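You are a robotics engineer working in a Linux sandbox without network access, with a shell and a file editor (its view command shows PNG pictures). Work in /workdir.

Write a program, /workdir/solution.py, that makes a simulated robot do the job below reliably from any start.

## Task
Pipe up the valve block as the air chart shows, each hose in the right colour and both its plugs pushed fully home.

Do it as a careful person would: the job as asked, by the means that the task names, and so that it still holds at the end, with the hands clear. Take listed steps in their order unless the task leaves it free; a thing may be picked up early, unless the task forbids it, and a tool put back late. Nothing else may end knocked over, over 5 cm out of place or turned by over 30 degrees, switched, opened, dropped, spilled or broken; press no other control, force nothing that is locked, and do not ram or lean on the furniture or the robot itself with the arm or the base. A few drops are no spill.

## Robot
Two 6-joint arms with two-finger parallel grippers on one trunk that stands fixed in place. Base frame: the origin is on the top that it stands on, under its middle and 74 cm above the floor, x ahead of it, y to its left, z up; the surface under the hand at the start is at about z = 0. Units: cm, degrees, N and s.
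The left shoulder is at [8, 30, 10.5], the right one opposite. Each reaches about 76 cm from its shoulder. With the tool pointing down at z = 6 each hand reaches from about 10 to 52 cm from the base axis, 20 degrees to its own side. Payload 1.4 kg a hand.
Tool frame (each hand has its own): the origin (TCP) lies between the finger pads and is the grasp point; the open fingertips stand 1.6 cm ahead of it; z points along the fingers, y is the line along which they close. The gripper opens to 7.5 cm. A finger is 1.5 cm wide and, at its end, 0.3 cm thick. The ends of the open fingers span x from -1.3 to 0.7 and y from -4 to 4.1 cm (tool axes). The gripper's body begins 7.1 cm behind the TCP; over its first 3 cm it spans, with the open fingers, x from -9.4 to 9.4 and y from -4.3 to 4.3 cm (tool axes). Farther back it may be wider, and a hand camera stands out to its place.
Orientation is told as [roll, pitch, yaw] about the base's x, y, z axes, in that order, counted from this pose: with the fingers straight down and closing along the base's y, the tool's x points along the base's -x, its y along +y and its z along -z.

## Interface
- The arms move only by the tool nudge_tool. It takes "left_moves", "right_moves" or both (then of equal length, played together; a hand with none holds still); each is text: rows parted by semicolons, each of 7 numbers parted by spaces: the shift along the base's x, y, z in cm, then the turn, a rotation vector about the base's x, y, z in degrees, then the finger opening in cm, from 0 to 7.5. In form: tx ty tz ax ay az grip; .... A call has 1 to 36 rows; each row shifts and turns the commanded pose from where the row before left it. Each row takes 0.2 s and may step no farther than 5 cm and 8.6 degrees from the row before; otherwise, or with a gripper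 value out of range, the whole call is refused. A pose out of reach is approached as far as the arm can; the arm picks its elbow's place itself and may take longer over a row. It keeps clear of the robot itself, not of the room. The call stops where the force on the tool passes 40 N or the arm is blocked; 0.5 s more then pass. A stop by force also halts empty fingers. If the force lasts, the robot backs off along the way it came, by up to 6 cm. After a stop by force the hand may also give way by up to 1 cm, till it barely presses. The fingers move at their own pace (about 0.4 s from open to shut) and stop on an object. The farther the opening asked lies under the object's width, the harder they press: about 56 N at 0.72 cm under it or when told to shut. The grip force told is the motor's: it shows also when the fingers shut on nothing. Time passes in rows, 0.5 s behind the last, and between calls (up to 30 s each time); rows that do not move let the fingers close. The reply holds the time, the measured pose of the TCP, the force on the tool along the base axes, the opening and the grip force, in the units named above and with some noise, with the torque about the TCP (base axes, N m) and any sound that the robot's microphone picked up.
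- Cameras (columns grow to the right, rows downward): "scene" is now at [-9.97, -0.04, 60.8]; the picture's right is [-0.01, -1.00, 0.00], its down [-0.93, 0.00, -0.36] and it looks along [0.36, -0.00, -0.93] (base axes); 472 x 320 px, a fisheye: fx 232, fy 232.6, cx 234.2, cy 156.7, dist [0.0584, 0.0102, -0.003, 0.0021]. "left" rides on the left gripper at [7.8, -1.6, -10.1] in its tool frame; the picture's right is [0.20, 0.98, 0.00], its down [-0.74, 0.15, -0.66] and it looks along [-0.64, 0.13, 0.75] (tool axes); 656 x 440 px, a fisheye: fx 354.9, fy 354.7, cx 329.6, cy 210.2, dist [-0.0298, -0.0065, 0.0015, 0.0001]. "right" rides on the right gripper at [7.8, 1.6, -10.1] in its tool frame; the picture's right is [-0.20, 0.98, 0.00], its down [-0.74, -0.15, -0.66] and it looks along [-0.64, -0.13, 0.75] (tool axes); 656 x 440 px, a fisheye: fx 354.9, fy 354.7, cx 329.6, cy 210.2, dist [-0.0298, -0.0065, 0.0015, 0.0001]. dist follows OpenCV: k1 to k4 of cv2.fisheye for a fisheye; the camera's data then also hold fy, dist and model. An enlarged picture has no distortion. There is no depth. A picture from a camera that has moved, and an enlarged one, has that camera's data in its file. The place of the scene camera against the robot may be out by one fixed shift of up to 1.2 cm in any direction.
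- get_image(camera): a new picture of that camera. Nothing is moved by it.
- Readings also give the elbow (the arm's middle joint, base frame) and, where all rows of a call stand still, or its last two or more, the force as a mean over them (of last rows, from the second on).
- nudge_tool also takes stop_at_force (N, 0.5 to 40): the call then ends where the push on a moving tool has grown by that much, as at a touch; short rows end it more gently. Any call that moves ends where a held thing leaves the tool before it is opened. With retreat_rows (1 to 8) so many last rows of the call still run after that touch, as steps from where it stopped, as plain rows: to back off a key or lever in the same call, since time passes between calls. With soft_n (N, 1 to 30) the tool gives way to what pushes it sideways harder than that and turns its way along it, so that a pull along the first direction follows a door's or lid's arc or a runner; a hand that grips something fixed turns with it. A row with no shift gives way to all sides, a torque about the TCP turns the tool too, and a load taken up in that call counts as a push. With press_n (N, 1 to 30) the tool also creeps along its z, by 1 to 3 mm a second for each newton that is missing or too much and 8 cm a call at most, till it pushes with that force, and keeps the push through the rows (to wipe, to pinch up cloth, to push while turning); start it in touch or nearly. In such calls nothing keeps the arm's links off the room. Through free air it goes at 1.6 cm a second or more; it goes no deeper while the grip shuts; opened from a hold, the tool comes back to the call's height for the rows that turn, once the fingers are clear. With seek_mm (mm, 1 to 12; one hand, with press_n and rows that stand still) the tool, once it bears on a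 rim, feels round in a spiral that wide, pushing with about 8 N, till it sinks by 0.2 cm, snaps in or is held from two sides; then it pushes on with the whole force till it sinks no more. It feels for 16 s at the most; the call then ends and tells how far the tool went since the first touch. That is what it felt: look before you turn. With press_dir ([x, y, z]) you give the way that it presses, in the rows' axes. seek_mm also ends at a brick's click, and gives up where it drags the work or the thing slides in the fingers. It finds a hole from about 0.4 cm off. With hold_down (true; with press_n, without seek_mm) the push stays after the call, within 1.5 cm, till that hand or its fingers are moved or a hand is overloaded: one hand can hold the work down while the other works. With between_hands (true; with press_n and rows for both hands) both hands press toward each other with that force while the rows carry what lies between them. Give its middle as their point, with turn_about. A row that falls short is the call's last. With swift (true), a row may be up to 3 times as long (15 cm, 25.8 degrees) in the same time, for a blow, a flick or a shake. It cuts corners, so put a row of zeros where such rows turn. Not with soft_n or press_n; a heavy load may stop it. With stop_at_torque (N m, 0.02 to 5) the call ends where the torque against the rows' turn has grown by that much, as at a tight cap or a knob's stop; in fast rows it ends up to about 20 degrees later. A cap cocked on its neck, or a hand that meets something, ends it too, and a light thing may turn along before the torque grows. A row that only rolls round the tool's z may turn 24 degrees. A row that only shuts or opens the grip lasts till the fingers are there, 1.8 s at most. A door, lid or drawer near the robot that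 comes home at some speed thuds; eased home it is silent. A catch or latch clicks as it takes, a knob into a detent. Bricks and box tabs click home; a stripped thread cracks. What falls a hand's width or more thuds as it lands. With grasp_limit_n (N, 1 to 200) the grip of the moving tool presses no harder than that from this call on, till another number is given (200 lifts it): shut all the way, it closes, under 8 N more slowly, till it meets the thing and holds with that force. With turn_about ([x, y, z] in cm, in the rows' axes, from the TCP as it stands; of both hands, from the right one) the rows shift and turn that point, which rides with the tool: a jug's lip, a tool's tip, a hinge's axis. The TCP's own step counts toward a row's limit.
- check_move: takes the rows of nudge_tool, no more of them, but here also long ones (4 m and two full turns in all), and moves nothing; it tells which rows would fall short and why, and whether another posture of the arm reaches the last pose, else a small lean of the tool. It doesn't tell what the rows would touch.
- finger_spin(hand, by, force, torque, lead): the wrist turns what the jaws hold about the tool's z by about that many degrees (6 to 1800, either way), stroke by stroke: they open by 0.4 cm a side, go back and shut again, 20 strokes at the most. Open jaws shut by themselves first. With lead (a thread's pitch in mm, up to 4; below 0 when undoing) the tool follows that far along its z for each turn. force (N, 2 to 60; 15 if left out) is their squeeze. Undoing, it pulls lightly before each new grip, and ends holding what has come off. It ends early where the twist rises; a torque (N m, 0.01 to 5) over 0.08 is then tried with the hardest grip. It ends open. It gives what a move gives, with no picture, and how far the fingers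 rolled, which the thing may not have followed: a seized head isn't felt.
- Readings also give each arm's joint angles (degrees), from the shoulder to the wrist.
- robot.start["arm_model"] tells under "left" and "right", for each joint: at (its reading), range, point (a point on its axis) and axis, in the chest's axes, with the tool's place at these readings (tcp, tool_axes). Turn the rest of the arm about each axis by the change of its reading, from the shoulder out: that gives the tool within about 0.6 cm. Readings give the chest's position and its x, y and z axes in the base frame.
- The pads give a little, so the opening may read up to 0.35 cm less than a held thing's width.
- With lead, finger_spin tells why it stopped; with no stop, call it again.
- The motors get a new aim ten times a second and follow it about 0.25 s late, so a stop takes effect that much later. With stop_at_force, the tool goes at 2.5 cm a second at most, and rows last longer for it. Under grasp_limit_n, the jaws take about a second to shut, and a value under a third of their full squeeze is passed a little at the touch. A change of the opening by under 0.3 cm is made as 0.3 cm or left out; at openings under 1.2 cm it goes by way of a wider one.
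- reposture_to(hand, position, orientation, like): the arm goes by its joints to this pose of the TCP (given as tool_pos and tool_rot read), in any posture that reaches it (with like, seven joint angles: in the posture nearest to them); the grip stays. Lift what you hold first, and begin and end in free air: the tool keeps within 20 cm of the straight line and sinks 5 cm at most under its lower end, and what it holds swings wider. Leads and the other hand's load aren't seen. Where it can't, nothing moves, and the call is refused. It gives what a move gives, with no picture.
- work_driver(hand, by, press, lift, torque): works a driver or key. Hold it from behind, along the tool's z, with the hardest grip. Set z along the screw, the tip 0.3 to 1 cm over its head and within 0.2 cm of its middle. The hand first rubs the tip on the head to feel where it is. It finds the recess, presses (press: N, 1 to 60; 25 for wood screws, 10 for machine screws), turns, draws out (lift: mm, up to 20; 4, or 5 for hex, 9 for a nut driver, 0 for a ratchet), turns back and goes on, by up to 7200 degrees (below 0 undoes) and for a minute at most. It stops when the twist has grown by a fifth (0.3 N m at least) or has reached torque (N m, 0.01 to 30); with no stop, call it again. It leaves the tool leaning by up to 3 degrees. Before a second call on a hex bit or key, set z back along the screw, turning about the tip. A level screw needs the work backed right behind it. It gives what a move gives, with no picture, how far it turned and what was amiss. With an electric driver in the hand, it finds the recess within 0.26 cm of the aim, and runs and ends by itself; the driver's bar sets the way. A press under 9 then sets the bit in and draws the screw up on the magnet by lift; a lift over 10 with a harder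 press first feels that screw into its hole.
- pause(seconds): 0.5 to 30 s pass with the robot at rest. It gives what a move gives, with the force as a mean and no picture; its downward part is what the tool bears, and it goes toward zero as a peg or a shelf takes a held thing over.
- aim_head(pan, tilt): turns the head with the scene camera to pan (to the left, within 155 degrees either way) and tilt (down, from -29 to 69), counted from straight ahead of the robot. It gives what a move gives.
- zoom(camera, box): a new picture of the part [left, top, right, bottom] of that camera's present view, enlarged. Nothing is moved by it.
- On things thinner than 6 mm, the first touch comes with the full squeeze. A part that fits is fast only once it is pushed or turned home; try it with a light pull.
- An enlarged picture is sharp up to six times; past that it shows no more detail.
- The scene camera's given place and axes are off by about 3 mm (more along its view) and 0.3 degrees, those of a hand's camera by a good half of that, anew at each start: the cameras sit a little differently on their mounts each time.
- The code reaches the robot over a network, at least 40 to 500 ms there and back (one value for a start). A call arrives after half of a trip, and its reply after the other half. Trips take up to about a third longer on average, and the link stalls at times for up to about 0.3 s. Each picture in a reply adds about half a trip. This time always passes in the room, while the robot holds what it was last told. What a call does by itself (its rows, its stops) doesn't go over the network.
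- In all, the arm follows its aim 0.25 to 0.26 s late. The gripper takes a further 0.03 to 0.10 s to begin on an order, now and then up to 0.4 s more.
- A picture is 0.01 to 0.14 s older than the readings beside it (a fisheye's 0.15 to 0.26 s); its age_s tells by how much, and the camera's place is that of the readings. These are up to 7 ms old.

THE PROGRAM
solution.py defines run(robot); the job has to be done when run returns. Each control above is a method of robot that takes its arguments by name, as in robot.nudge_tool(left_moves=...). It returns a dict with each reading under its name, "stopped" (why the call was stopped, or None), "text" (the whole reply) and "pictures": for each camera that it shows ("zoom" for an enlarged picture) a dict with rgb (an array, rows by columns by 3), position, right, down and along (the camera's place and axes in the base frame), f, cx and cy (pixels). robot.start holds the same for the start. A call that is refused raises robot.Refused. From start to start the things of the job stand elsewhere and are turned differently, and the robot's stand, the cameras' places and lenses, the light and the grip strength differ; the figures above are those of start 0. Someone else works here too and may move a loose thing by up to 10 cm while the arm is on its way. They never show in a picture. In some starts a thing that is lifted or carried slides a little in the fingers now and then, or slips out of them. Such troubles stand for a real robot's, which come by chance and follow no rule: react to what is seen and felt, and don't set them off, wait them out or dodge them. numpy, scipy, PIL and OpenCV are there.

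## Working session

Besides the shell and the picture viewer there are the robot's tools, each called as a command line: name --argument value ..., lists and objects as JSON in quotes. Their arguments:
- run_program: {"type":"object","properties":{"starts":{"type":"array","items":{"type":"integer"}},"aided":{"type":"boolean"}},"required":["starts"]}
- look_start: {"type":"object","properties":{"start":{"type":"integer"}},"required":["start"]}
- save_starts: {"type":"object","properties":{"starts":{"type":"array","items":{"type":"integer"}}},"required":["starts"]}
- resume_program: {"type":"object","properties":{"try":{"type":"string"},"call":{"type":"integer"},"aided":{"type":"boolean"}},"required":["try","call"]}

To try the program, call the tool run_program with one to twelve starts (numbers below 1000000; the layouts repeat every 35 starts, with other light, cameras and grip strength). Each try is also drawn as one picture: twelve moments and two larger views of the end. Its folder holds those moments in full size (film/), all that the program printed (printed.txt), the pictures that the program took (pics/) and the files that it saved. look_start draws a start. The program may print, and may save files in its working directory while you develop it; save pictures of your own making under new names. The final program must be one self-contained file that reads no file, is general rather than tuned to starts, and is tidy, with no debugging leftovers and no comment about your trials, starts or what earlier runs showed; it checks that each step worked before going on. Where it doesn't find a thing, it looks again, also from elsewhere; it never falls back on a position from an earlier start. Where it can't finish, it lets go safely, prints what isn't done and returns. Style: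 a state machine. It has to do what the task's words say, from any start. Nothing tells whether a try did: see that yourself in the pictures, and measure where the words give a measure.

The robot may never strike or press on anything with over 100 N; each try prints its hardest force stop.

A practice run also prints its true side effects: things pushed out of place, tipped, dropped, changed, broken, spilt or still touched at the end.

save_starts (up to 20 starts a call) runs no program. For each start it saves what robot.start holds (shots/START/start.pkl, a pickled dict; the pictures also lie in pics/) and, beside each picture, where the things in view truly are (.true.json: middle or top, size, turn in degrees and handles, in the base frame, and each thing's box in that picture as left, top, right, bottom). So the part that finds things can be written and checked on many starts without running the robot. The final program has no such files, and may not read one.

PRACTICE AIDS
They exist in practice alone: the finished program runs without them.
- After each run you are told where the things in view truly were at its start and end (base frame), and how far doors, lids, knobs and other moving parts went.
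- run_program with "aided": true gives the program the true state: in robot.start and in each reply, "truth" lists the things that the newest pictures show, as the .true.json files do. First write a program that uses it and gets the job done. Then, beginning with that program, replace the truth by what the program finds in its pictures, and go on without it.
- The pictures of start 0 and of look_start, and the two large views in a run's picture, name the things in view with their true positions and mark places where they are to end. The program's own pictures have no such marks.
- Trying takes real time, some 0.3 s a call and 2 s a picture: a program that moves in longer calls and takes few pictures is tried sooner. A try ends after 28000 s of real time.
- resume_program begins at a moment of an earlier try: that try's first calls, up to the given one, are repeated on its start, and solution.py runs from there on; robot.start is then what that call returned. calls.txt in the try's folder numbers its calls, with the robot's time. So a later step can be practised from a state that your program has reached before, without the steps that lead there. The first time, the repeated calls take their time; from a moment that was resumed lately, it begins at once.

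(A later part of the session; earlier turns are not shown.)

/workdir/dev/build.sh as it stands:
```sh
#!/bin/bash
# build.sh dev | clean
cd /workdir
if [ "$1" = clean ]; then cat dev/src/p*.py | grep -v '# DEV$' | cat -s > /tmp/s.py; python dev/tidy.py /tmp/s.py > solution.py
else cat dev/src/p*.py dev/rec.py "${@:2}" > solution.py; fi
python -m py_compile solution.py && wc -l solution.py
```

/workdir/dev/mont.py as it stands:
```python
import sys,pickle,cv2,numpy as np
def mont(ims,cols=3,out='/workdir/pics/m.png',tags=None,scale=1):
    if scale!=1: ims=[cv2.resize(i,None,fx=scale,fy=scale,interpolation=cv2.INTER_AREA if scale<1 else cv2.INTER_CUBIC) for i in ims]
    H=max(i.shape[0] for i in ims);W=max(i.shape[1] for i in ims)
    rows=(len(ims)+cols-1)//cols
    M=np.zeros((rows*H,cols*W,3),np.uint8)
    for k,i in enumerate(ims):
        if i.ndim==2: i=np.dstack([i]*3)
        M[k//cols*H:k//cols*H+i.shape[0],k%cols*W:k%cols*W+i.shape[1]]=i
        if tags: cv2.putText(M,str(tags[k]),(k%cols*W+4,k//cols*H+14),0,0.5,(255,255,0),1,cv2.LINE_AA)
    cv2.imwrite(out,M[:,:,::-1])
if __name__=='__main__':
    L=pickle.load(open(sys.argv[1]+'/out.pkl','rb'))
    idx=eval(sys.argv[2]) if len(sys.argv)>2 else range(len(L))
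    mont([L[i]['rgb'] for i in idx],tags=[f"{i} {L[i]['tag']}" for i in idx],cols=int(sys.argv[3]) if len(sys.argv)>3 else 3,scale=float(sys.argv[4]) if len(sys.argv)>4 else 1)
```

```bash
cd /workdir; cat dev/src/p5_plan.py dev/src/p6_rig.py
```

```text
# ---------------------------------------------------------------- planning

GRIP_BACK = 3.35
PAD = np.array([0.0, 0.0, 1.1])
FINGER_END = np.array([0.3, 0.0, 1.6])
OPENING = 2.8
STANDOFF = 3.5
LIFT = 7.0
LEAST_MARGIN = 3.0
GRIP_STYLES = [(turn, roll) for turn in (0, -15, 15) for roll in (0, -14, 14)]
LOOKOUTS = [np.array([x, y, z]) for x, y, z in (
    (0, 0, 5.0), (-2, 0, 5.0), (0, 0, 7.0), (2, 0, 5.0), (0, -2.5, 6.0), (0, 2.5, 6.0), (-4, 0, 5.0), (-3, 0, 7.0),
    (0, 0, 9.0), (0, 0, 3.5), (-2.5, 0, 3.5))]
JIG_BOXES = [([-0.3, -41.0, -5.0], [30.0, 37.0, -3.7]), ([0.0, -37.0, -5.0], [30.0, 36.0, 4.6]),
             ([1.5, -41.0, -5.0], [30.0, 37.0, 6.9]), ([2.8, -41.0, -5.0], [30.0, 37.0, 8.6]),
             ([17.0, -26.0, -5.0], [30.0, 26.0, 35.0])]
ROBOT_COLUMNS = np.array([(0.0, 0.0, 5.3, 60.0)] + [
    (base[0], base[1] + aside, 3.7, top) for base in ARM_BASE.values() for aside, top in ((0, 16.0), (-6.5, 2.0), (6.5, 2.0))])


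def hand_points(side):
    """The outline of the gripper with its camera and wrist, in the tool's frame."""
    fingers = [np.linspace([tip, sign * (OPENING / 2 + 0.3), 1.6], [root, sign * (OPENING / 2 + 2.0), -5.3], 6)
               for tip, root in ((0.7, 1.4), (-1.3, -9.4)) for sign in (-1, 1)]
    rail = itertools.product((1.4, -4.0, -9.4), (-4.3, 0.0, 4.3), (-7.1, -10.1))
    wrist = itertools.product((0.0, -8.8), (-4.0, 4.0), (-15.0, -22.0))
    camera = np.array([8.8, -1.8 * SIDES[side], -11.2]) + list(itertools.product((-2.0, 0.0, 2.0), repeat=3))
    return np.vstack([*fingers, list(rail), list(wrist), camera])


HAND = {side: hand_points(side) for side in SIDES}


def plug_grip(plug, turn=0.0, roll=0.0):
    """The hand's pose that holds a plug by its body, with the camera over the hose."""
    pitch = np.clip(np.degrees(np.arcsin(plug.axis[2])), -7.0, 7.0)
    rot = tool_axes(bearing(plug.axis) + turn, LEAN + pitch, roll)
    return Pose(plug.at(GRIP_BACK) - rot @ PAD, rot)


def hose_grip(point, yaw, lean):
    """The hand's pose whose fingertips rest on the table on either side of a hose."""
    rot = tool_axes(yaw, lean)
    return Pose(np.append(point[:2], -0.45) - rot @ FINGER_END, rot)


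def port_grip(jig, port, depth):
    return plug_grip(plug_in_port(jig, port, None, depth))


def polar_pose(side, radius, outward, height=TRAVEL_Z, lean=30.0):
    azimuth = SIDES[side] * outward
    return Pose(ARM_BASE[side] + radius * heading(azimuth) + height * UP, tool_axes(azimuth, lean))


def joined(side, poses):
    return [pose for start, goal in zip(poses, poses[1:]) for pose in swung(side, start, goal)]


def parking_poses(side):
    return [polar_pose(side, 30.0, 100.0), polar_pose(side, 39.0, 135.0)]


def way_to_park(side, start):
    yaw, lean, roll = tool_angles(start.rot)
    top = Pose(np.append(start.pos[:2], max(TRAVEL_Z, start.pos[2])), tool_axes(yaw, max(lean, 12.0), roll))
    return straight(start, top) + joined(side, [top] + parking_poses(side))


def turning_pose(side, pose, radius=24.0):
    """A high pose in which the arm swings round its base to where it faces `pose`."""
    return polar_pose(side, radius, SIDES[side] * bearing(pose.place(WRIST) - ARM_BASE[side]), 17.0)


class Room:
    """What the hands must keep clear of, and the ways that do."""

    def __init__(self, jig, table, seated):
        self.jig = jig
        boxes = JIG_BOXES + [(port_point(port) - [3.3, 0.7, 0.7], port_point(port) + [0.0, 0.7, 0.7]) for port in seated]
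        totes = jig.local(table.points[table.totes > 0])
        for sign in SIDES.values():
            tote = totes[sign * totes[:, 1] > 42.0]
            if len(tote):
                boxes.append(([*tote[:, :2].min(axis=0) - 0.8, -5.0], [70.0, tote[:, 1].max() + 0.8, 3.2]))
        self.lows, self.highs = np.array(boxes).swapaxes(0, 1)

    def clearance(self, side, pose):
        """The free space round a hand, less what its true pose may be off by."""
        points = pose.place(HAND[side])[:, None]
        local = self.jig.local(points)
        boxes = np.linalg.norm(np.maximum(np.maximum(self.lows - local, local - self.highs), 0.0), axis=-1)
        columns = np.maximum(np.linalg.norm(points[..., :2] - ROBOT_COLUMNS[:, :2], axis=-1) - ROBOT_COLUMNS[:, 2],
                             points[..., 2] - ROBOT_COLUMNS[:, 3])
        slack = 0.2 + 0.07 * np.linalg.norm(HAND[side], axis=1)
        own = min((columns.min(axis=1) - slack).min(), np.linalg.norm((pose.pos - ARM_BASE[side])[:2]) - 14.3)
        return min((boxes.min(axis=1) - slack).min(), 3.0 * own)

    def awkwardness(self, side, pose):
        """From 0 for an easy pose to about 5 for a tight one; infinite if it cannot be taken."""
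        clearance = self.clearance(side, pose)
        margin = min(joint_margin(side, pose), joint_margin(side, pose.shifted(4.0 * UP))) if clearance > 0 else 0.0
        if margin < LEAST_MARGIN:
            return np.inf
        return 2.0 * ramp(margin, 18.0, LEAST_MARGIN) + 2.5 * ramp(clearance, 1.5, 0.0)

    def passable(self, side, path, room, floor):
        return all(pose.pos[2] > floor and self.clearance(side, pose) > room and joint_margin(side, pose) > 1.5
                   for pose in path)

    def way_in(self, side, grip):
        """Poses that lead from the turning pose to a lookout over `grip`, or None."""
        for offset in LOOKOUTS:
            lookout = grip.shifted(offset)
            if not self.passable(side, [lookout], 1.8, 0.0):
                continue
            for rise, radius in itertools.product((4.0, 2.0, 0.0), (24.0, 30.0, 19.0)):
                above = lookout.shifted(rise * UP)
                turning = turning_pose(side, above, radius)
                path = [turning] + swung(side, turning, above) + [lookout]
                if self.passable(side, path, 1.6, lookout.pos[2] - 0.5):
                    return path
        return None

    def way_out(self, side, start):
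        """Poses that lead from `start` up to a turning pose."""
        lifted = start.shifted(2.0 * UP)
        way = self.way_in(side, start)
        if way is None:
            top = lifted if joint_margin(side, lifted) > 1.5 else start
            return [top] + swung(side, top, turning_pose(side, top))
        return [start.toward(way[-1], 0.2).toward(lifted, 0.7)] + way[::-1]

    def way_across(self, side, start, goal):
        """Poses that lift something from `start`, carry it over and lower it to `goal`, or None."""
        for height, back in itertools.product((LIFT + 1.5, LIFT - 0.5), (0.0, 3.0, 6.0)):
            first, last = (Pose(np.append(pose.pos[:2], height), pose.rot) for pose in (start, goal))
            via = first.shifted(-back * AHEAD)
            for across in (straight(via, last), swung(side, via, last)):
                if self.passable(side, [first, via], 0.0, 0.0) and self.passable(side, across[1:], 0.7, 6.0):
                    return [first, via] + across + [goal]
        return None


@dataclass
class Move:
    """One trip of a hand: it fits a plug, pushes home a half-fitted one, or only shifts a hose."""
    kind: str
    cost: float
    side: str
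    plug: Plug
    grip: Pose
    goal: Pose = None
    port: int = None
    style: tuple = (0.0, 0.0)
    way_in: list = None
    way_across: list = None


def elbow_room(clutter, points):
    """The free space round some points; what hangs above the table takes more of it."""
    return (gaps(clutter, points) - 0.4 * (clutter[:, 2] - MAP_Z)).min()


def body_of(plug):
    return plug.at(np.array([[1.6], [2.6], [3.6], [4.4]]))


def crowding(clutter, plug):
    return 9.0 * ramp(elbow_room(clutter, body_of(plug)), 2.1, 0.9)


def loop_of(jig, line):
    """Roughly where the hose of a line will lie once it is fitted."""
    first, last = PORT_Y[list(line.ports)]
    depth = np.sqrt(max(2 * (HOSE_LENGTH[line.colour] / np.pi) ** 2 - (first - last) ** 2 / 4, 25.0))
    angles = np.linspace(0.0, np.pi, 60)
    return jig.place(np.column_stack([HOME_DEPTH - PLUG_LENGTH - depth * np.sin(angles),
                                      last + (first - last) * np.cos(angles / 2) ** 2,
                                      (MAP_Z - PORT_Z) * np.sin(angles)]))


class Planner:
    """Chooses the next move: one hose at a time, and first those that others would cover."""

    def __init__(self, room, lines, hoses, failures, fruitless):
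        self.room, self.lines, self.hoses, self.failures, self.fruitless = room, lines, hoses, failures, fruitless
        self.port_costs = {(side, port): room.awkwardness(side, port_grip(room.jig, port, -STANDOFF))
                           + ramp(joint_margin(side, port_grip(room.jig, port, HOME_DEPTH)), 25.0, 10.0) * 3.0
                           for side in SIDES for port in range(len(PORT_Y))}

    def next_move(self):
        """An easy fit if there is one, else a shift that makes it easy, else any fit."""
        shift_cost, options = 5.5 + self.fruitless, []
        for hose, plug, port, bias in self.wanted():
            fits = list(self.fits(hose, plug, port))
            easy = [move for move in fits if move.cost < shift_cost]
            options += [(bias + min((move.cost for move in easy), default=0.0), easy),
                        (bias + shift_cost, self.shifts(hose, plug, port)), (bias + shift_cost + 20.0, fits)]
        options.sort(key=lambda option: option[0])
        return next(filter(None, (self.first_passable(moves) for _, moves in options)), None)

    def first_passable(self, moves):
        for move in sorted(moves, key=lambda move: move.cost)[:15]:
            move.way_across = move.way_across or self.room.way_across(move.side, move.grip, move.goal)
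            move.way_in = move.way_across and self.room.way_in(move.side, move.grip)
            if move.way_in:
                return move
        return None

    def wanted(self):
        """The plugs that may be fitted next: each with its hose, its fitting and a bias."""
        taken = {plug.port for hose in self.hoses for plug in hose.plugs}
        begun = {hose.colour for hose in self.hoses if len(hose.loose()) == 1}
        for hose, line in itertools.product(self.hoses, self.lines):
            ports = [port for port in line.ports if port not in taken]
            if line.colour != hose.colour or len(ports) != len(hose.loose()):
                continue
            if len(ports) == 1 and any(plug.port in line.ports for plug in hose.plugs):
                yield hose, hose.loose()[0], ports[0], 5.0 * self.fruitless - 40.0
            elif len(ports) == 2 and hose.colour not in begun:
                loop = loop_of(self.room.jig, line)
                buried = sum(ramp(elbow_room(loop, body_of(plug)), 3.2, 1.0)
                             for other in self.hoses if other is not hose for plug in other.loose())
                bias = 3.0 * buried + 2.5 * ramp(hose.path[:, 0].mean(), 34.0, 14.0)
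                for plug, port in zip(sorted(hose.plugs, key=lambda plug: -plug.middle[1]), ports):
                    yield hose, plug, port, bias

    def clutter(self, hose, plug=None):
        """Points of all that lies about, but for a hose, or for a plug and the hose just behind it."""
        points = [other.path for other in self.hoses if other is not hose] + [
            other.at(np.arange(0.0, PLUG_LENGTH, 0.5)[:, None])
            for each in self.hoses for other in each.plugs if other is not plug]
        return np.vstack(points + ([hose.path_from(plug)[14:]] if plug else []))

    def setback(self, kind, side, place):
        """The cost of trying again what has failed here before."""
        return sum(2.0 + 2.5 * (move.side == side) for move in self.failures
                   if move.kind == kind and np.linalg.norm(move.grip.pos - place) < 3.0)

    def fits(self, hose, plug, port):
        if not plug.score or not (hose.sure or len(hose.loose()) == 2):
            return
        common = crowding(self.clutter(hose, plug), plug) + 0.01 * abs(PORT_Y[port]) + 2.0 * ramp(plug.score, 0.7, 0.3)
        for side, style in itertools.product(SIDES, GRIP_STYLES):
            grip = plug_grip(plug, *style)
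            cost = (common + np.abs(style).sum() / 15.0 + self.setback("fit", side, grip.pos)
                    + self.room.awkwardness(side, grip) + self.port_costs[side, port])
            if np.isfinite(cost):
                yield Move("fit", cost, side, plug, grip, port_grip(self.room.jig, port, -STANDOFF), port, style)

    def push_for(self, plug):
        grip, standoff = plug_grip(plug), port_grip(self.room.jig, plug.port, -STANDOFF)
        return self.first_passable(
            Move("push", self.port_costs[side, plug.port] + self.setback("push", side, grip.pos), side, plug, grip,
                 port=plug.port, way_across=[standoff]) for side in SIDES if np.isfinite(self.port_costs[side, plug.port]))

    def resting_places(self, hose, plug, port):
        """Motions that would lay a plug where it is easy to take, each with its cost, best first."""
        path, clutter = hose.path_from(plug), self.clutter(hose, plug)
        tied = len(hose.loose()) == 1
        anchor = path[max(len(path) - round(SAG_LENGTH / TRACE_STEP), 0)] if tied else path[-1]
        places = []
        for x, y, extra in itertools.product(np.arange(12.0, 29.0, 3.0), np.arange(-24.0, 25.0, 4.0), (0, -25, 25)):
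            middle = np.array([x, plug.middle[1] + y, BODY_R])
            turn = spin(UP * (wrap(bearing(middle - anchor) - bearing(plug.middle - anchor)) + extra))
            motion = Pose(middle - turn @ plug.middle, turn)
            laid, distance = plug.moved(motion), np.linalg.norm(middle - plug.middle)
            taut = np.linalg.norm(laid.at(PLUG_LENGTH) - path[-1]) > 0.92 * HOSE_LENGTH[plug.colour]
            if distance < 4.0 or (tied and taut):
                continue
            ease = min(np.mean([self.room.awkwardness(side, plug_grip(laid).shifted(slip * AHEAD)) for slip in (-2, 2)])
                       + self.port_costs[side, port] for side in SIDES)
            push = max(np.linalg.norm(plug.middle - anchor) - np.linalg.norm(middle - anchor), 0.0)
            crowded = np.mean([crowding(clutter + slip * AHEAD, laid) for slip in (-1.5, 0.0, 1.5)])
            places.append((ease + crowded + 0.06 * distance + 0.1 * push + abs(extra) / 30.0, motion))
        return [place for place in sorted(places, key=lambda place: place[0])[:15] if np.isfinite(place[0])]

    def shifts(self, hose, plug, port):
        """Moves that take a hose behind its plug and lay the plug somewhere else."""
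        path, clutter, places = hose.path_from(plug), self.clutter(hose), self.resting_places(hose, plug, port)
        for index, side, flip, lean in itertools.product(range(4, min(len(path) - 2, 44), 2), SIDES, (0, 180), (8, 25)):
            if path[index, 2] > 1.5:
                continue
            grip = hose_grip(path[index], bearing(path[index - 2] - path[index + 2]) + flip, lean)
            cost = (self.room.awkwardness(side, grip) + 0.15 * index + self.setback("shift", side, grip.pos)
                    + 9.0 * ramp(elbow_room(clutter, path[index][None]), 2.4, 1.0))
            for ease, motion in places if np.isfinite(cost) else []:
                goal = (motion @ grip).shifted(0.9 * UP)
                total = cost + ease + 0.5 * self.room.awkwardness(side, goal)
                if np.isfinite(total):
                    yield Move("shift", total, side, plug, grip, goal)
                    break

# ---------------------------------------------------------------- the robot

HARDEST_PUSH = 30.0


class Snag(Exception):
    """A step did not work out; the job backs off and plans again."""


class Rig:
    """The robot's controls in terms of poses."""

    def __init__(self, robot):
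        self.robot = robot
        self.take(robot.start)
        self.grip = {side: 7.5 for side in SIDES}
        self.lens = {name: Picture(data) for name, data in robot.start["pictures"].items()}
        self.mount = {side: self.pose[side].inverse() @ self.lens[side].pose for side in SIDES}
        self.head_aim, self.head_shift = None, np.zeros(3)

    def take(self, reading):
        self.reading = reading
        self.pose = {side: Pose(np.array(reading[side + "_tool_pos"], float), Rotation.from_euler(
            "xyz", reading[side + "_tool_rot"], degrees=True).as_matrix() @ TOOL_DOWN) for side in SIDES}

    def width(self, side):
        return self.reading[side + "_grip_width"]

    def outline(self):
        """Balls that fill the lower parts of both arms."""
        balls = []
        for side, base in ARM_BASE.items():
            shoulder = base + SHOULDER[1] * UP
            balls += [(middle, 3.6) for middle in np.linspace(base, shoulder, 6)]
            balls += [(middle, 2.9) for middle in np.linspace(shoulder, self.reading[side + "_elbow"], 14)]
        return balls

    def aim_head(self, pan, tilt):
        if self.head_aim == (pan, tilt):
            return
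        self.head_aim = (pan, tilt)
        self.robot.aim_head(pan=pan, tilt=tilt)
        self.take(self.robot.pause(seconds=0.5))
        self.lens["scene"] = Picture(self.robot.get_image(camera="scene")["pictures"]["scene"])

    def hand_picture(self, side, around=None):
        """A picture from a hand camera, enlarged on points in the tool's frame if given."""
        if around is None:
            picture = self.lens[side] = Picture(self.robot.get_image(camera=side)["pictures"][side])
        else:
            picture = self.zoom(side, self.lens[side].pixels(around, self.mount[side]))
        self.pose[side] = picture.pose @ self.mount[side].inverse()
        return picture

    def head_picture(self, around):
        picture = self.zoom("scene", self.lens["scene"].pixels(around - self.head_shift))
        picture.pose = picture.pose.shifted(self.head_shift)
        return picture

    def zoom(self, camera, pixels):
        lens = self.lens[camera]
        pixels = pixels.reshape(-1, 2)
        low = np.clip(pixels.min(axis=0), 0, lens.size - 20)
        high = np.clip(pixels.max(axis=0), low + 16, lens.size - 1)
        reply = self.robot.zoom(camera=camera, box=[int(v) for v in (*low, *high)])
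        return Picture(reply["pictures"]["zoom"], lens.gains)

    @staticmethod
    def steps(last, path, stride):
        """Rows of shift and turn that lead from a pose through a list of others."""
        rows = []
        for pose in path:
            shift, turn = pose.pos - last.pos, spin_of(pose.rot @ last.rot.T)
            count = int(np.ceil(max(np.linalg.norm(shift) / stride, np.linalg.norm(turn) / 8.0, 0.5)))
            rows += [np.concatenate([shift, turn]) / count] * count
            last = pose
        return rows

    def play(self, rows, **options):
        """Plays rows for one or both hands; returns why the robot stopped, if it did."""
        length = max(len(r) for r in rows.values())
        for first in range(0, length, 36):
            for side, moves in rows.items():
                moves = (moves + [np.zeros(6)] * length)[first:min(first + 36, length)]
                options[side + "_moves"] = "; ".join(
                    " ".join(f"{v:.3f}" for v in (*move, self.grip[side])) for move in moves)
            self.take(self.robot.nudge_tool(**options))
            if self.reading["stopped"] or "out of reach" in self.reading["text"]:
                return self.reading["stopped"] or "a pose is out of reach"
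        return None

    def follow(self, paths, stride=4.0, rest=1, **options):
        """Leads hands through lists of poses; raises Snag if the move is cut short."""
        rows = {side: self.steps(self.pose[side], path, stride) + [np.zeros(6)] * rest for side, path in paths.items()}
        stopped = self.play(rows, **options)
        if stopped:
            raise Snag(stopped)
        for side, path in paths.items():
            error = path[-1].inverse() @ self.pose[side]
            if np.linalg.norm(error.pos) > 2.5 or np.linalg.norm(spin_of(error.rot)) > 8.0:
                raise Snag("the hand did not arrive")

    def feel(self, side, path, stride):
        """Leads a hand slowly through a list of poses until it touches something."""
        self.play({side: self.steps(self.pose[side], path, stride)}, stop_at_force=5)

    def set_grip(self, side, opening):
        self.grip[side] = opening
        self.play({side: [np.zeros(6)] * 2})


class Thrust:
    """A straight push or pull on the held plug that allows for the give of the joints."""

    def __init__(self, rig, side, tip, direction):
        self.rig, self.side, self.tip, self.direction = rig, side, tip, direction
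        self.start = self.aim = rig.pose[side]
        self.force = 0.0
        self.snapped = False

    def travel(self):
        return (self.rig.pose[self.side].place(self.tip) - self.start.place(self.tip)) @ self.direction

    def bear(self, force, lead):
        """Asks for `force`, a little ahead of where the tip is; False if it must not be raised further."""
        rig, side = self.rig, self.side
        pose = self.start.shifted((self.travel() + lead) * self.direction)
        aim = strained(side, pose, pose.place(self.tip), force * self.direction)
        stopped = rig.play({side: rig.steps(self.aim, [aim], 0.6) + [np.zeros(6)] * 2})
        self.snapped |= "snap" in rig.reading["text"]
        note("   bear", force, "travel", self.travel())  # DEV
        felt = -np.dot(rig.reading[side + "_contact_force"], self.direction)
        lost = stopped or (force > 13.0 and felt < 4.0)
        self.aim, self.force = (rig.pose[side], 0.0) if lost else (aim, force)
        return not lost and felt < HARDEST_PUSH

    def rise(self, *forces):
        """Bears with each force in turn, until a snap is heard."""
        return all(self.bear(force, 0.1) for force in forces if not self.snapped)

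    def relax(self):
        if self.force:
            self.bear(0.0, -0.015 * self.force)
```

```bash
cd /workdir; cat dev/src/p7_job.py
```

```text
# ---------------------------------------------------------------- the job

HEAD_AIMS = [(0, 52), (10, 58), (-10, 58), (0, 46)]
TABLE_TILES = [(20.0, 62.0), (-22.0, 22.0), (-58.0, -20.0)]
JAW_VIEW = sheet(PAD, AHEAD, LEFT, 2.6, 2.6, 2.6)
INSPECTION = np.array([-STANDOFF, 0.0, -1.15])
PROBES = [(0.0, 0.11), (0.0, 0.11), (0.0, -0.04), (0.0, 0.11), (0.0, 0.28), (0.15, 0.11)]
MOST_MOVES = 60
MOST_SNAGS = 6


def box_round(point, half):
    return point + np.array(list(itertools.product((-half, half), (-half, half), (-half / 2, half / 2))))


def nominal_hold(colour):
    """A well-taken plug in the tool's frame."""
    return plug_in_port(ORIGIN, 0, colour, 0.0).moved(port_grip(ORIGIN, 0, 0.0).inverse())


@dataclass
class Trip:
    """What is known during one move, from leaving the parking place to coming back."""
    move: Move
    pickup: Pose = None
    held: Plug = None
    drift: Pose = None
    misses: int = 0
    snags: int = 0


class Job:
    """The state machine. Each state does its step, checks it and returns the next state."""

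    def __init__(self, robot):
        self.rig = Rig(robot)
        self.jig = self.lines = self.face_marks = self.chart_marks = self.head_aim = None
        self.table = self.room = self.trip = None
        self.hoses, self.seated, self.free, self.home = [], [], set(), {}
        self.earlier = {colour: [] for colour in COLOURS}
        self.failures = []
        self.moves = self.fruitless = 0

    def run(self):
        state = self.unfold
        while state is not None:
            note("STATE", state.__name__)  # DEV
            self.rig.robot.tag = state.__name__  # DEV
            try:
                state = state()
            except Exception as snag:
                note("SNAG", snag, "" if isinstance(snag, Snag) else "BUG " + __import__("traceback").format_exc())  # DEV
                state = self.after_snag(snag)

    @property
    def side(self):
        return self.trip.move.side

    @property
    def hand(self):
        return self.rig.pose[self.side]

    def go(self, path, **options):
        self.rig.follow({self.side: path}, **options)

    # Looking and planning.

    def unfold(self):
        self.rig.follow({side: way_to_park(side, self.rig.pose[side]) for side in SIDES})
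        return self.locate if self.head_aim is None else self.look_again

    def table_pictures(self):
        return [self.rig.head_picture(np.array([[x, y, 0.0] for x in (5.0, 44.0) for y in span])) for span in TABLE_TILES]

    def face_pictures(self, jig):
        return [self.rig.head_picture(jig.place([[0.0, y + dy, z] for dy in (-11.5, 11.5) for z in (-2.0, 5.0)]))
                for y in (21.0, 0.0, -26.0)]

    def locate(self):
        rig = self.rig
        for aim in HEAD_AIMS:
            rig.aim_head(*aim)
            rough = find_jig_roughly(self.table_pictures())
            if rough is None:
                continue
            faces = self.face_pictures(rough)
            jig = refine_jig(faces, rough)
            if jig is None:
                continue
            chart = rig.head_picture(jig.place([CHART_FOOT + y * LEFT - height * CHART_DOWN
                                                for y in (-24.0, 24.0) for height in (-2.0, 31.0)]))
            self.lines = read_chart(chart, faces, jig)
            if self.lines:
                self.face_marks, self.chart_marks = face_landmarks(faces, jig), chart_landmarks(chart, jig)
                rig.head_shift = (PORT_Z - jig.pos[2]) * UP
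                self.jig = jig.shifted(rig.head_shift)
                note("jig", self.jig.pos, bearing(jig.rot[:, 0]), rig.head_shift, self.lines)  # DEV
                self.head_aim = aim
                return self.survey
        return self.give_up("the valve block or its chart could not be made out")

    def check_fittings(self):
        """Finds the plugs that sit in fittings. `home` holds the least depth at which each counts as home."""
        self.rig.aim_head(*self.head_aim)
        faces = self.face_pictures(self.jig)
        self.seated = []
        for port, colour in ((port, line.colour) for line in self.lines for port in line.ports if port not in self.free):
            picture = best_view(faces, self.jig.place(port_point(port)))
            depth = seated_depth(picture, self.jig, port, colour)
            note("port", port, depth, "bore", find_bore(picture, self.jig.inverse() @ picture.pose, port, 0.2)[1], "collar", seated_depth.debug, self.home.get(port, "-"))  # DEV
            if find_bore(picture, self.jig.inverse() @ picture.pose, port, 0.2)[1] > 0.55:
                self.free.add(port)
                self.home.pop(port, None)
            elif depth is not None:
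                self.seated.append(plug_in_port(self.jig, port, colour, min(depth, HOME_DEPTH)))
                least = self.home.pop(port, np.inf)
                if depth >= least:
                    self.home[port] = max(least, depth - 0.11)
            elif port in self.home:
                self.seated.append(plug_in_port(self.jig, port, colour, HOME_DEPTH))
        return self.survey if self.undone() else self.finish

    def undone(self):
        return [line for line in self.lines if any(port not in self.home for port in line.ports)]

    def survey(self):
        self.table = TableMap(self.table_pictures(), np.array([22.0, 2.0]), 23.0, 64.0)
        self.table.blank(self.rig.outline())
        self.hoses = map_hoses(self.table, self.jig, self.lines, self.seated, self.earlier)
        self.room = Room(self.jig, self.table, [plug.port for plug in self.seated])
        note_survey(self)  # DEV
        return self.plan

    def plan(self):
        self.moves += 1
        if self.moves > MOST_MOVES:
            return self.give_up("too many moves have failed")
        planner = Planner(self.room, self.lines, self.hoses, self.failures, self.fruitless)
        pushes = (planner.push_for(plug) for plug in self.seated if plug.port not in self.home)
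        move = next(filter(None, pushes), None) or planner.next_move()
        self.fruitless += 1
        if move is None:
            return self.look_again
        note("MOVE", move.kind, move.cost, move.side, move.plug.colour, move.plug.middle, bearing(move.plug.axis), "port", move.port, move.style, "grip", move.grip.pos, tool_angles(move.grip.rot), "goal", move.goal and move.goal.pos)  # DEV
        self.trip = Trip(move)
        return self.approach

    def look_again(self):
        self.rig.aim_head(*HEAD_AIMS[self.moves % len(HEAD_AIMS)])
        return self.survey

    # Taking a plug or a hose.

    def approach(self):
        move = self.trip.move
        self.rig.grip[self.side] = OPENING
        self.go(joined(self.side, [self.hand, parking_poses(self.side)[0], move.way_in[0]]) + move.way_in[1:])
        return {"fit": self.take_plug, "shift": self.take_hose, "push": self.regrip}[move.kind]

    def table_offset(self, point):
        """How far from its place in the map the hand camera sees what lies round a point."""
        near = TableMap([self.rig.hand_picture(self.side)], point, 7.0, 7.0)
        note("offset", *self.table.offset_of(near, 3.5))  # DEV
        return self.table.offset_of(near, 3.5)

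    def sight(self, guess, reach):
        picture = self.rig.hand_picture(self.side, self.hand.local(box_round(guess.middle, 4.0)))
        plug = sight_loose_plug(picture, guess, reach)
        note("sight", plug.middle, bearing(plug.axis), plug.axis[2], plug.score, "moved", plug.middle - guess.middle)  # DEV
        return plug

    def take_plug(self):
        move = self.trip.move
        offset, _ = self.table_offset(move.plug.at(PLUG_LENGTH))
        plug = self.sight(move.plug.moved(ORIGIN.shifted(offset)), 2.4)
        eye = self.rig.lens[self.side].pose.pos
        nearest = max((other for hose in self.hoses for other in hose.loose() if other.score and other.colour == plug.colour),
                      key=lambda other: unit(other.middle + offset - eye) @ unit(plug.middle - eye))
        if nearest is not move.plug:
            raise Snag("another plug lies where this one should")
        for height in (2.2, 0.7, 0.7):
            hover = plug_grip(plug, *move.style).shifted(height * UP)
            if plug.score < 0.4 or np.linalg.norm(plug.middle - move.plug.middle) > 4.5:
                raise Snag("the plug is not where it was")
            if height < 1.0 and np.linalg.norm(hover.pos - self.hand.pos) < 0.25:
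                break
            self.go([hover], stride=1.0, stop_at_force=10)
            plug = self.sight(plug, 1.0)
        self.rig.set_grip(self.side, 2.0)
        self.rig.feel(self.side, [plug_grip(plug, *move.style)], 0.15)
        note("at grip", self.hand.local(plug.at(GRIP_BACK)) - PAD)  # DEV
        self.rig.set_grip(self.side, 0.0)
        self.trip.pickup, self.trip.held = self.hand, nominal_hold(plug.colour)
        self.check_width()
        return self.carry

    def check_width(self):
        if not 0.95 < self.rig.width(self.side) < 1.55:
            raise Snag("the fingers do not hold a plug's body")

    def take_hose(self):
        move = self.trip.move
        offset, agreement = self.table_offset(move.grip.pos)
        if agreement < 0.45:
            raise Snag("the hose is not where it was")
        self.go([move.grip.shifted(offset + 2.8 * UP)], stride=1.5)
        self.rig.feel(self.side, [move.grip.shifted(offset - 1.0 * UP)], 0.25)
        self.rig.set_grip(self.side, 0.0)
        self.trip.pickup = self.hand
        if not 0.08 < self.rig.width(self.side) < 1.55:
            raise Snag("the fingers have missed the hose")
        return self.shift

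    def shift(self):
        *path, goal = self.trip.move.way_across
        self.lay_down(path, goal.shifted((self.trip.pickup.pos - self.trip.move.grip.pos) * UP))
        return self.release

    def lay_down(self, path, goal):
        self.go(path + [goal.shifted(1.5 * UP)], stride=2.0, stop_at_force=12)
        self.rig.feel(self.side, [goal], 0.25)

    # Fitting a plug.

    def carry(self):
        self.go(self.trip.move.way_across, stride=2.0, stop_at_force=12)
        return self.inspect

    def inspect(self):
        """Measures how the plug sits in the fingers, against the plain wall under the fitting."""
        trip = self.trip
        self.check_width()
        self.steer(self.locate_hand(), self.lined_up(INSPECTION))
        picture = self.rig.hand_picture(self.side, JAW_VIEW)
        seen = sight_held_plug(picture, trip.held.moved(self.hand), self.hand.rot[:, 1], 5.0)
        held = seen.moved(self.hand.inverse())
        pitch, seat = turn_onto(nominal_hold(held.colour).axis, held.axis)[1], held.at(GRIP_BACK) - PAD
        note("held", seat, "along", seat @ held.axis, "pitch", pitch, held.score, collar_colour(picture, seen))  # DEV
        if held.score < 0.25 or collar_colour(picture, seen) != held.colour:
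            raise Snag("the plug in the fingers is not the one that was meant")
        if not -9.0 < pitch < 12.0 or np.linalg.norm(seat) > 1.1 or seat @ held.axis < -0.8:
            raise Snag("the plug sits badly in the fingers")
        trip.held = held
        return self.align

    def locate_hand(self):
        """The hand's true pose in the jig's frame."""
        trip = self.trip
        picture = self.rig.hand_picture(self.side)
        for drift in (trip.drift, self.jig.inverse()):
            camera = drift and locate_camera(picture, drift @ picture.pose, self.face_marks, self.chart_marks)
            if camera:
                trip.drift = camera @ picture.pose.inverse()
                return trip.drift @ self.hand
        raise Snag("the hand camera cannot make out the fittings")

    def steer(self, tool, want, gain=1.0):
        """Moves the hand from its true pose in the jig's frame toward another."""
        want = tool.toward(want, gain)
        turn = self.jig.rot @ want.rot @ tool.rot.T @ self.jig.rot.T
        self.go([Pose(self.hand.pos + self.jig.rot @ (want.pos - tool.pos), turn @ self.hand.rot)], stride=0.6, rest=2)

    def tip_offset(self, tool):
        offset = tool.place(self.trip.held.at(0.0)) - port_point(self.trip.move.port)
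        note("   tip", offset, "tilt", turn_onto(AHEAD, tool.rot @ self.trip.held.axis), "tool", tool_angles(tool.rot))  # DEV
        return offset

    def lined_up(self, tip):
        """The hand's pose that holds the plug square to its fitting with its tip at a given offset.
        The less the plug stands out, the more the fingers must lean to clear the block."""
        held, level = self.trip.held, tool_axes(0.0)
        lean = tool_angles(spin(turn_onto(level @ held.axis, AHEAD)) @ level)[1]
        overhang = (held.at(GRIP_BACK) - PAD) @ held.axis
        rot = tool_axes(0.0, max(lean, np.interp(overhang, (-0.7, 0.0), (LEAN, LEAN - 6.0))))
        return Pose(port_point(self.trip.move.port) + tip - rot @ held.at(0.0), rot)

    def align(self):
        target = np.array([0.0, *PROBES[self.trip.misses]])
        tool = self.locate_hand()
        self.tip_offset(tool)  # DEV
        for gap, gain in [(2.0, 1.0), (1.0, 1.0), (0.5, 0.9)] + [(0.25, 0.7)] * 6:
            self.steer(tool, self.lined_up(target - gap * AHEAD), gain)
            tool = self.locate_hand()
            error = self.tip_offset(tool) - target
            if gap < 0.6 and error[0] > -0.55 and np.linalg.norm(error[1:]) < 0.09:
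                break
        if np.linalg.norm(error[1:]) > 0.4 or error[0] < -1.0:
            raise Snag("the plug cannot be lined up with its fitting")
        return self.push

    def push(self):
        """Pushes ever harder until the plug snaps home, or turns out to have missed the bore."""
        trip = self.trip
        self.free.discard(trip.move.port)
        thrust = Thrust(self.rig, self.side, trip.held.at(0.0), self.jig.rot[:, 0])
        try:
            if self.depth() < 0.0:
                thrust.bear(0.0, 0.2 - self.depth())
            firm = thrust.rise(3.0, 6.0, 9.0, 11.5)
            if firm and self.seen_depth() > 0.25:
                firm = thrust.rise(14.0, 16.0, 18.0, 20.0)
                if firm and not thrust.snapped and 0.7 < self.seen_depth() < 1.45:
                    firm = thrust.rise(22.0, 24.0, 26.0)
            if firm and thrust.snapped:
                thrust.bear(thrust.force + 1.0, 0.0)
        finally:
            thrust.relax()
        depth = self.seen_depth()
        note("RESULT", thrust.snapped, depth)  # DEV
        if depth > (1.1 if thrust.snapped else 1.35):
            self.home[trip.move.port] = 1.49 if trip.move.kind == "fit" else 1.3
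            self.fruitless = 0
            dev_tug(self)  # DEV
            return self.release
        trip.misses += 3 if depth > 0.7 else 1
        if trip.misses >= len(PROBES):
            raise Snag("the plug does not go home")
        self.back_out()
        return self.inspect

    def seen_depth(self):
        return self.tip_offset(self.locate_hand())[0]

    def depth(self):
        return (self.trip.drift @ self.hand).place(self.trip.held.at(0.0))[0]

    def back_out(self):
        """Draws the held plug straight back from its fitting."""
        if self.depth() > 0.3:
            thrust = Thrust(self.rig, self.side, self.trip.held.at(0.0), -self.jig.rot[:, 0])
            for force in (2.0, 4.0, 6.0, 8.0, 10.0, 12.0):
                if self.depth() > 0.0:
                    thrust.bear(force, 0.3)
            thrust.relax()
        self.go([self.hand.shifted(-max(STANDOFF + self.depth(), 0.0) * self.jig.rot[:, 0])], stride=0.7)

    def regrip(self):
        """Takes hold of a plug that sits in its fitting but is not home."""
        trip = self.trip
        plug = trip.move.plug.moved(self.jig.inverse())
        want = plug_grip(plug).shifted(-0.1 * AHEAD)
        for back in (3.0, 1.2, 0.0, 0.0):
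            self.steer(self.locate_hand(), want.shifted(-back * want.rot[:, 2]))
        self.rig.set_grip(self.side, 0.0)
        trip.held = plug.moved(self.locate_hand().inverse())
        trip.pickup = port_grip(self.jig, trip.move.port, -STANDOFF).shifted((BODY_R + 0.3 - PORT_Z) * UP)
        self.check_width()
        return self.push

    def release(self):
        self.rig.set_grip(self.side, OPENING)
        if self.trip.drift:
            self.rig.play({self.side: self.rig.steps(self.hand, [self.hand.shifted(-3.0 * self.hand.rot[:, 2])], 1.0)})
        return self.withdraw

    def withdraw(self):
        path = self.room.way_out(self.side, self.hand)
        self.go(path + joined(self.side, [path[-1]] + parking_poses(self.side)))
        self.trip = None
        return self.check_fittings

    # Mishaps and endings.

    def after_snag(self, snag):
        trip = self.trip
        if trip is None:
            self.moves += 5
            return self.give_up(snag) if self.moves > MOST_MOVES else self.unfold
        trip.snags += 1
        if trip.snags == 1:
            self.failures.append(trip.move)
        if trip.snags > MOST_SNAGS:
            return self.give_up(snag)
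        holding = trip.pickup and self.rig.grip[self.side] == 0.0 and self.rig.width(self.side) > 0.08
        if holding and trip.snags < 3:
            return self.put_back if trip.snags == 1 else self.put_down
        return self.release

    def put_back(self):
        """Lays what the hand holds down where it was taken, by the way that it came."""
        trip = self.trip
        if trip.drift:
            self.back_out()
        way = [trip.pickup] + trip.move.way_across
        nearest = int(np.argmin([np.linalg.norm(pose.pos - self.hand.pos) for pose in way]))
        if np.linalg.norm(self.hand.pos - trip.pickup.pos) > 1.5:
            self.lay_down(way[1:nearest][::-1], trip.pickup.shifted(0.2 * UP))
        return self.release

    def put_down(self):
        """Lowers what the hand holds where it is."""
        self.rig.feel(self.side, [self.hand.shifted((self.trip.pickup.pos - self.hand.pos) * UP)], 0.4)
        return self.release

    def finish(self):
        print("All hoses are fitted.")

    def give_up(self, reason):
        missing = ", ".join(f"{line.colour} hose" for line in self.undone()) if self.lines else "all hoses"
        print(f"Stopping, as {reason}. Not done: {missing}.")
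        return self.let_go

    def let_go(self):
        for side in SIDES:
            if self.rig.grip[side] == 0.0:
                self.rig.set_grip(side, OPENING)


def run(robot):
    robot = Rec(robot)  # DEV
    try:  # DEV
        Job(robot).run()  # DEV
    finally:  # DEV
        robot.save()  # DEV
    return  # DEV
    Job(robot).run()
```

```bash
cd /workdir; cat dev/rec.py; cat dev/sumlog.py; cat dev/m1.py; cat dev/lib.py; cat dev/v.py
```

```text
import pickle as _pk
def note(*a):
    if Rec.me: Rec.me.log(*a)
def note_survey(job):
    R=Rec.me
    if not R: return
    for h in job.hoses: R.log('  hose',h.plugs[0].colour,[(p.port if p.port is not None else (round(float(p.middle[0]),1),round(float(p.middle[1]),1),round(float(bearing(p.axis))),round(float(p.score),2))) for p in h.plugs],'sure' if h.sure else 'UNSURE')
    R.surveys.append(dict(pic=len(R.pics)-1,hoses=[dict(path=h.path,plugs=[(p.colour,p.middle,p.axis,p.score,p.port) for p in h.plugs]) for h in job.hoses],jig=(job.jig.pos,job.jig.rot),shift=job.rig.head_shift,home=set(job.home)))
    T={}
    for p in R.pics[-3:]:
        for t in p['truth'] or []:
            if 'plug' in t['name']: T[tuple(t['centre'])]=t['name'][0]
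    if T: R.log('  TRUE',' '.join('%s(%.1f,%.1f,%.1f)'%(n,*c) for c,n in sorted(T.items(),key=lambda i:(i[1],-i[0][1]))))
    R.save()
class Rec:
    """Development wrapper: keeps pictures, readings and notes."""
    me=None
    def __init__(s,robot):
        s.r=robot; s.start=robot.start; s.Refused=robot.Refused; s.last=robot.start; s.pics=[]; s.n=0; s.tag=''
        s.f=open('log.txt','w'); s.truth=None; Rec.me=s; s.surveys=[]
    def __getattr__(s,name):
        def call(**k):
            r=getattr(s.r,name)(**k); s.n+=1
            if 'left_tool_pos' in r: s.last=r
            if r.get('truth'): s.truth=r['truth']
            for c,p in r.get('pictures',{}).items():
                p={a:b for a,b in p.items() if a!='rgb'}; p.update(tag=s.tag,kind=c,cam=k.get('camera'),truth=r.get('truth'),call=s.n,read={a:b for a,b in s.last.items() if a not in('pictures','truth','arm_model','text')})
                s.pics.append(p)
            if name=='nudge_tool':
                for h in('left','right'):
                    if h+'_moves' in k:
                        extra=[l[:150] for l in r['text'].split('\n') if not l.startswith(('left_','right_','chest','head','time_s','left joints','right joints','stops so far'))]
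                        s.log('   .',h,'n',k[h+'_moves'].count(';')+1,r[h+'_tool_pos'],r[h+'_tool_rot'],'F',r.get(h+'_mean force',r[h+'_contact_force']),'w',r[h+'_grip_width'],{a:b for a,b in k.items() if 'moves' not in a} or '',extra or '')
            return r
        return call
    def log(s,*a):
        with np.printoptions(precision=2,suppress=True,linewidth=200):
            print('[%d %.0fs p%d]'%(s.n,s.last['time_s'],len(s.pics)-1),*[('%.2f'%v if isinstance(v,(float,np.floating)) else v) for v in a],file=s.f,flush=True)
    def save(s):
        _pk.dump(dict(pics=s.pics,surveys=s.surveys),open('rec.pkl','wb'))
DEV_TUG=[]
def dev_tug(job):
    trip=job.trip
    if trip.move.kind=='fit' and trip.move.port in DEV_TUG:
        t=Thrust(job.rig,job.side,trip.held.at(0.0),-job.jig.rot[:,0]); d0=job.tip_offset(job.locate_hand())[0]
        for f in (6,9,11,12,13,14,15):
            t.bear(f,0.0)
            if job.tip_offset(job.locate_hand())[0]<d0-0.12: break
        t.relax(); job.tip_offset(job.locate_hand())
import re,sys,glob
def tips(lines): return [float(re.search(r'tip \[\s*(\S+)',l).group(1)) for l in lines if ' tip [' in l]
for d in sorted(sum([glob.glob('/workdir/runs/'+a) for a in sys.argv[1:]],[])):
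    L=open(d+'/log.txt').read().split('\n'); print('==',d[14:])
    st=[i for i,l in enumerate(L) if 'STATE' in l]+[len(L)]
    for a,b in zip(st,st[1:]):
        name=L[a].split()[-1]; seg=L[a:b]; call=L[a].split()[0][1:]
        if name=='plan':
            for l in seg:
                if 'MOVE' in l: print(call,re.sub(r'grip.*','',l.split('] ',1)[1]))
        if name=='align':
            t=[re.search(r'tip (\[[^]]*\])',l).group(1) for l in seg if ' tip [' in l]
            print('     align n%d'%len(t),t[-1] if t else '',end='')
        if name in('push','tug'):
            o=[]
            for l in seg:
                m=re.search(r'F \[([^]]*)\]',l)
                if m: F=[float(v) for v in m.group(1).split(',')]; s='*' if 'snap' in l else ''; s+='!' if 'stopped' in l else ''
                if ' bear ' in l: o.append('%g:%.0f%s'%(float(l.split()[-3]),-F[0],s))
                if ' tip [' in l: o.append('<%s>'%(' '.join(re.search(r'tip \[([^]]*)\]',l).group(1).split()[:3 if name=='push' and not any('<' in x for x in o) else 1])))
            print(' ' if name=='push' else '        tug',*o)
        for l in seg:
            if 'SNAG' in l: print('   ',l[:160])
from lib import *
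r=Run(sys.argv[1]); ks=eval(sys.argv[2])
print([v['pic'] for v in r.surveys])
ims=[r.map(k) for k in ks]
cv2.imwrite('/workdir/pics/m.png',np.vstack(ims)[...,::-1])
import glob,pickle,sys,time
sys.path.insert(0,'/workdir/dev')
from mont import mont
def note(*a): pass
for _f in sorted(glob.glob('/workdir/dev/src/p*.py')): exec(compile(open(_f).read(),_f,'exec'))
np.set_printoptions(precision=2,suppress=True,linewidth=170)
def load(r): return pickle.load(open(glob.glob('/workdir/runs/'+r)[0]+'/out.pkl','rb'))
def u8(i,g=1.): return (255*np.clip(i/255,0,1)**g).astype(np.uint8)
def draw_plug(pic,plug,outline,half=170,g=0.6):
    im=u8(pic.rgb,g).copy(); pts,_=PlugFinder(pic,plug.colour,outline).edges(plug.middle[None],plug.axis[None])
    for q in pic.pixels(pts[0]): cv2.circle(im,tuple((q*8).astype(int)),9,(0,255,0),-1,cv2.LINE_AA,3)
    c=pic.pixels(plug.at(2.7)); 
    return cv2.getRectSubPix(im,(2*half,2*half),(float(c[0]),float(c[1])))
def tool_of(p):
    h=p['cam']; rd=p['read']
    return Pose(np.array(rd[h+'_tool_pos']),Rotation.from_euler('xyz',rd[h+'_tool_rot'],degrees=True).as_matrix()@TOOL_DOWN)
def true_plugs(truth):
    out=[]
    for k,t in enumerate(truth):
        if 'plug' in t['name']: out.append((t['name'].split()[0],np.array(t['centre'])))
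    return out
def draw_map(table,pics,hoses=(),plugs=()):
    im=u8(mosaic(pics,table.points),0.8).copy()
    px=lambda p:tuple((((table.flat(np.asarray(p))-table.points[0,0])[1::-1]/MAP_STEP)*8).astype(int))
    for k,h in enumerate(hoses):
        for q in h.path: cv2.circle(im,px(q),12,[(0,255,0),(255,0,255),(0,255,255),(255,255,0),(255,0,0)][k%5],-1,cv2.LINE_AA,3)
    for p in plugs:
        cv2.line(im,px(p.at(0)),px(p.at(4.5)),(255,0,0),1,cv2.LINE_AA,3); cv2.circle(im,px(p.at(0)),20,(255,0,0),-1,cv2.LINE_AA,3)
    return np.ascontiguousarray(im[::-1,::-1])
class Run:
    def __init__(s,r):
        s.dir=glob.glob('/workdir/runs/'+r)[0]; d=pickle.load(open(s.dir+'/rec.pkl','rb')); s.pics=d['pics']; s.surveys=d['surveys']
        s.files=sorted([f for f in glob.glob(s.dir+'/pics/*.png') if not f.split('/')[-1].startswith('000')],key=lambda f:int(f.split('/')[-1].split('_')[0]))
    def raw(s,i):
        p=dict(s.pics[i]); p['rgb']=cv2.imread(s.files[i])[...,::-1]; return p
    def pic(s,i):
        p=s.raw(i); g=None
        if p['kind']=='zoom':
            j=next((j for j in range(i,-1,-1) if s.pics[j]['kind']==p['cam']),None)
            if j is not None: g=Picture(s.raw(j)).gains
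        P=Picture(p,g)
        if p['cam']=='scene' and s.surveys: P.pose=P.pose.shifted(s.surveys[0]['shift'])
        return P
    def show(s,idx,cols=3,scale=1,g=0.7,out='/workdir/pics/m.png'):
        mont([u8(s.pic(i).rgb,g) for i in idx],cols,out,['%d %s'%(i,s.pics[i]['tag']) for i in idx],scale)
    def map(s,k):
        v=s.surveys[k]; P=[s.pic(i) for i in range(v['pic']-2,v['pic']+1)]; t=TableMap(P,np.array([22,2,0]),23,64)
        H=[Hose([Plug(*p) for p in h['plugs']],h['path']) for h in v['hoses']]
        return draw_map(t,P,H,[p for h in H for p in h.plugs])
def marks_of(r):
    P=[r.pic(i) for i in range(1,8)]; jig=Pose(*r.surveys[0]['jig'])
    return jig,face_landmarks(P[3:6],jig),chart_landmarks(P[6],jig)
def tool_pose(r,i):
    side=r.pics[i]['cam']; return tool_of(r.pics[i])
from lib import *
r=Run(sys.argv[1]); r.show(eval(sys.argv[2]),int(sys.argv[3]) if len(sys.argv)>3 else 3,float(sys.argv[4]) if len(sys.argv)>4 else 0.75)
```

```bash
cd /workdir; dev/build.sh dev
```

```text
1867 solution.py
```

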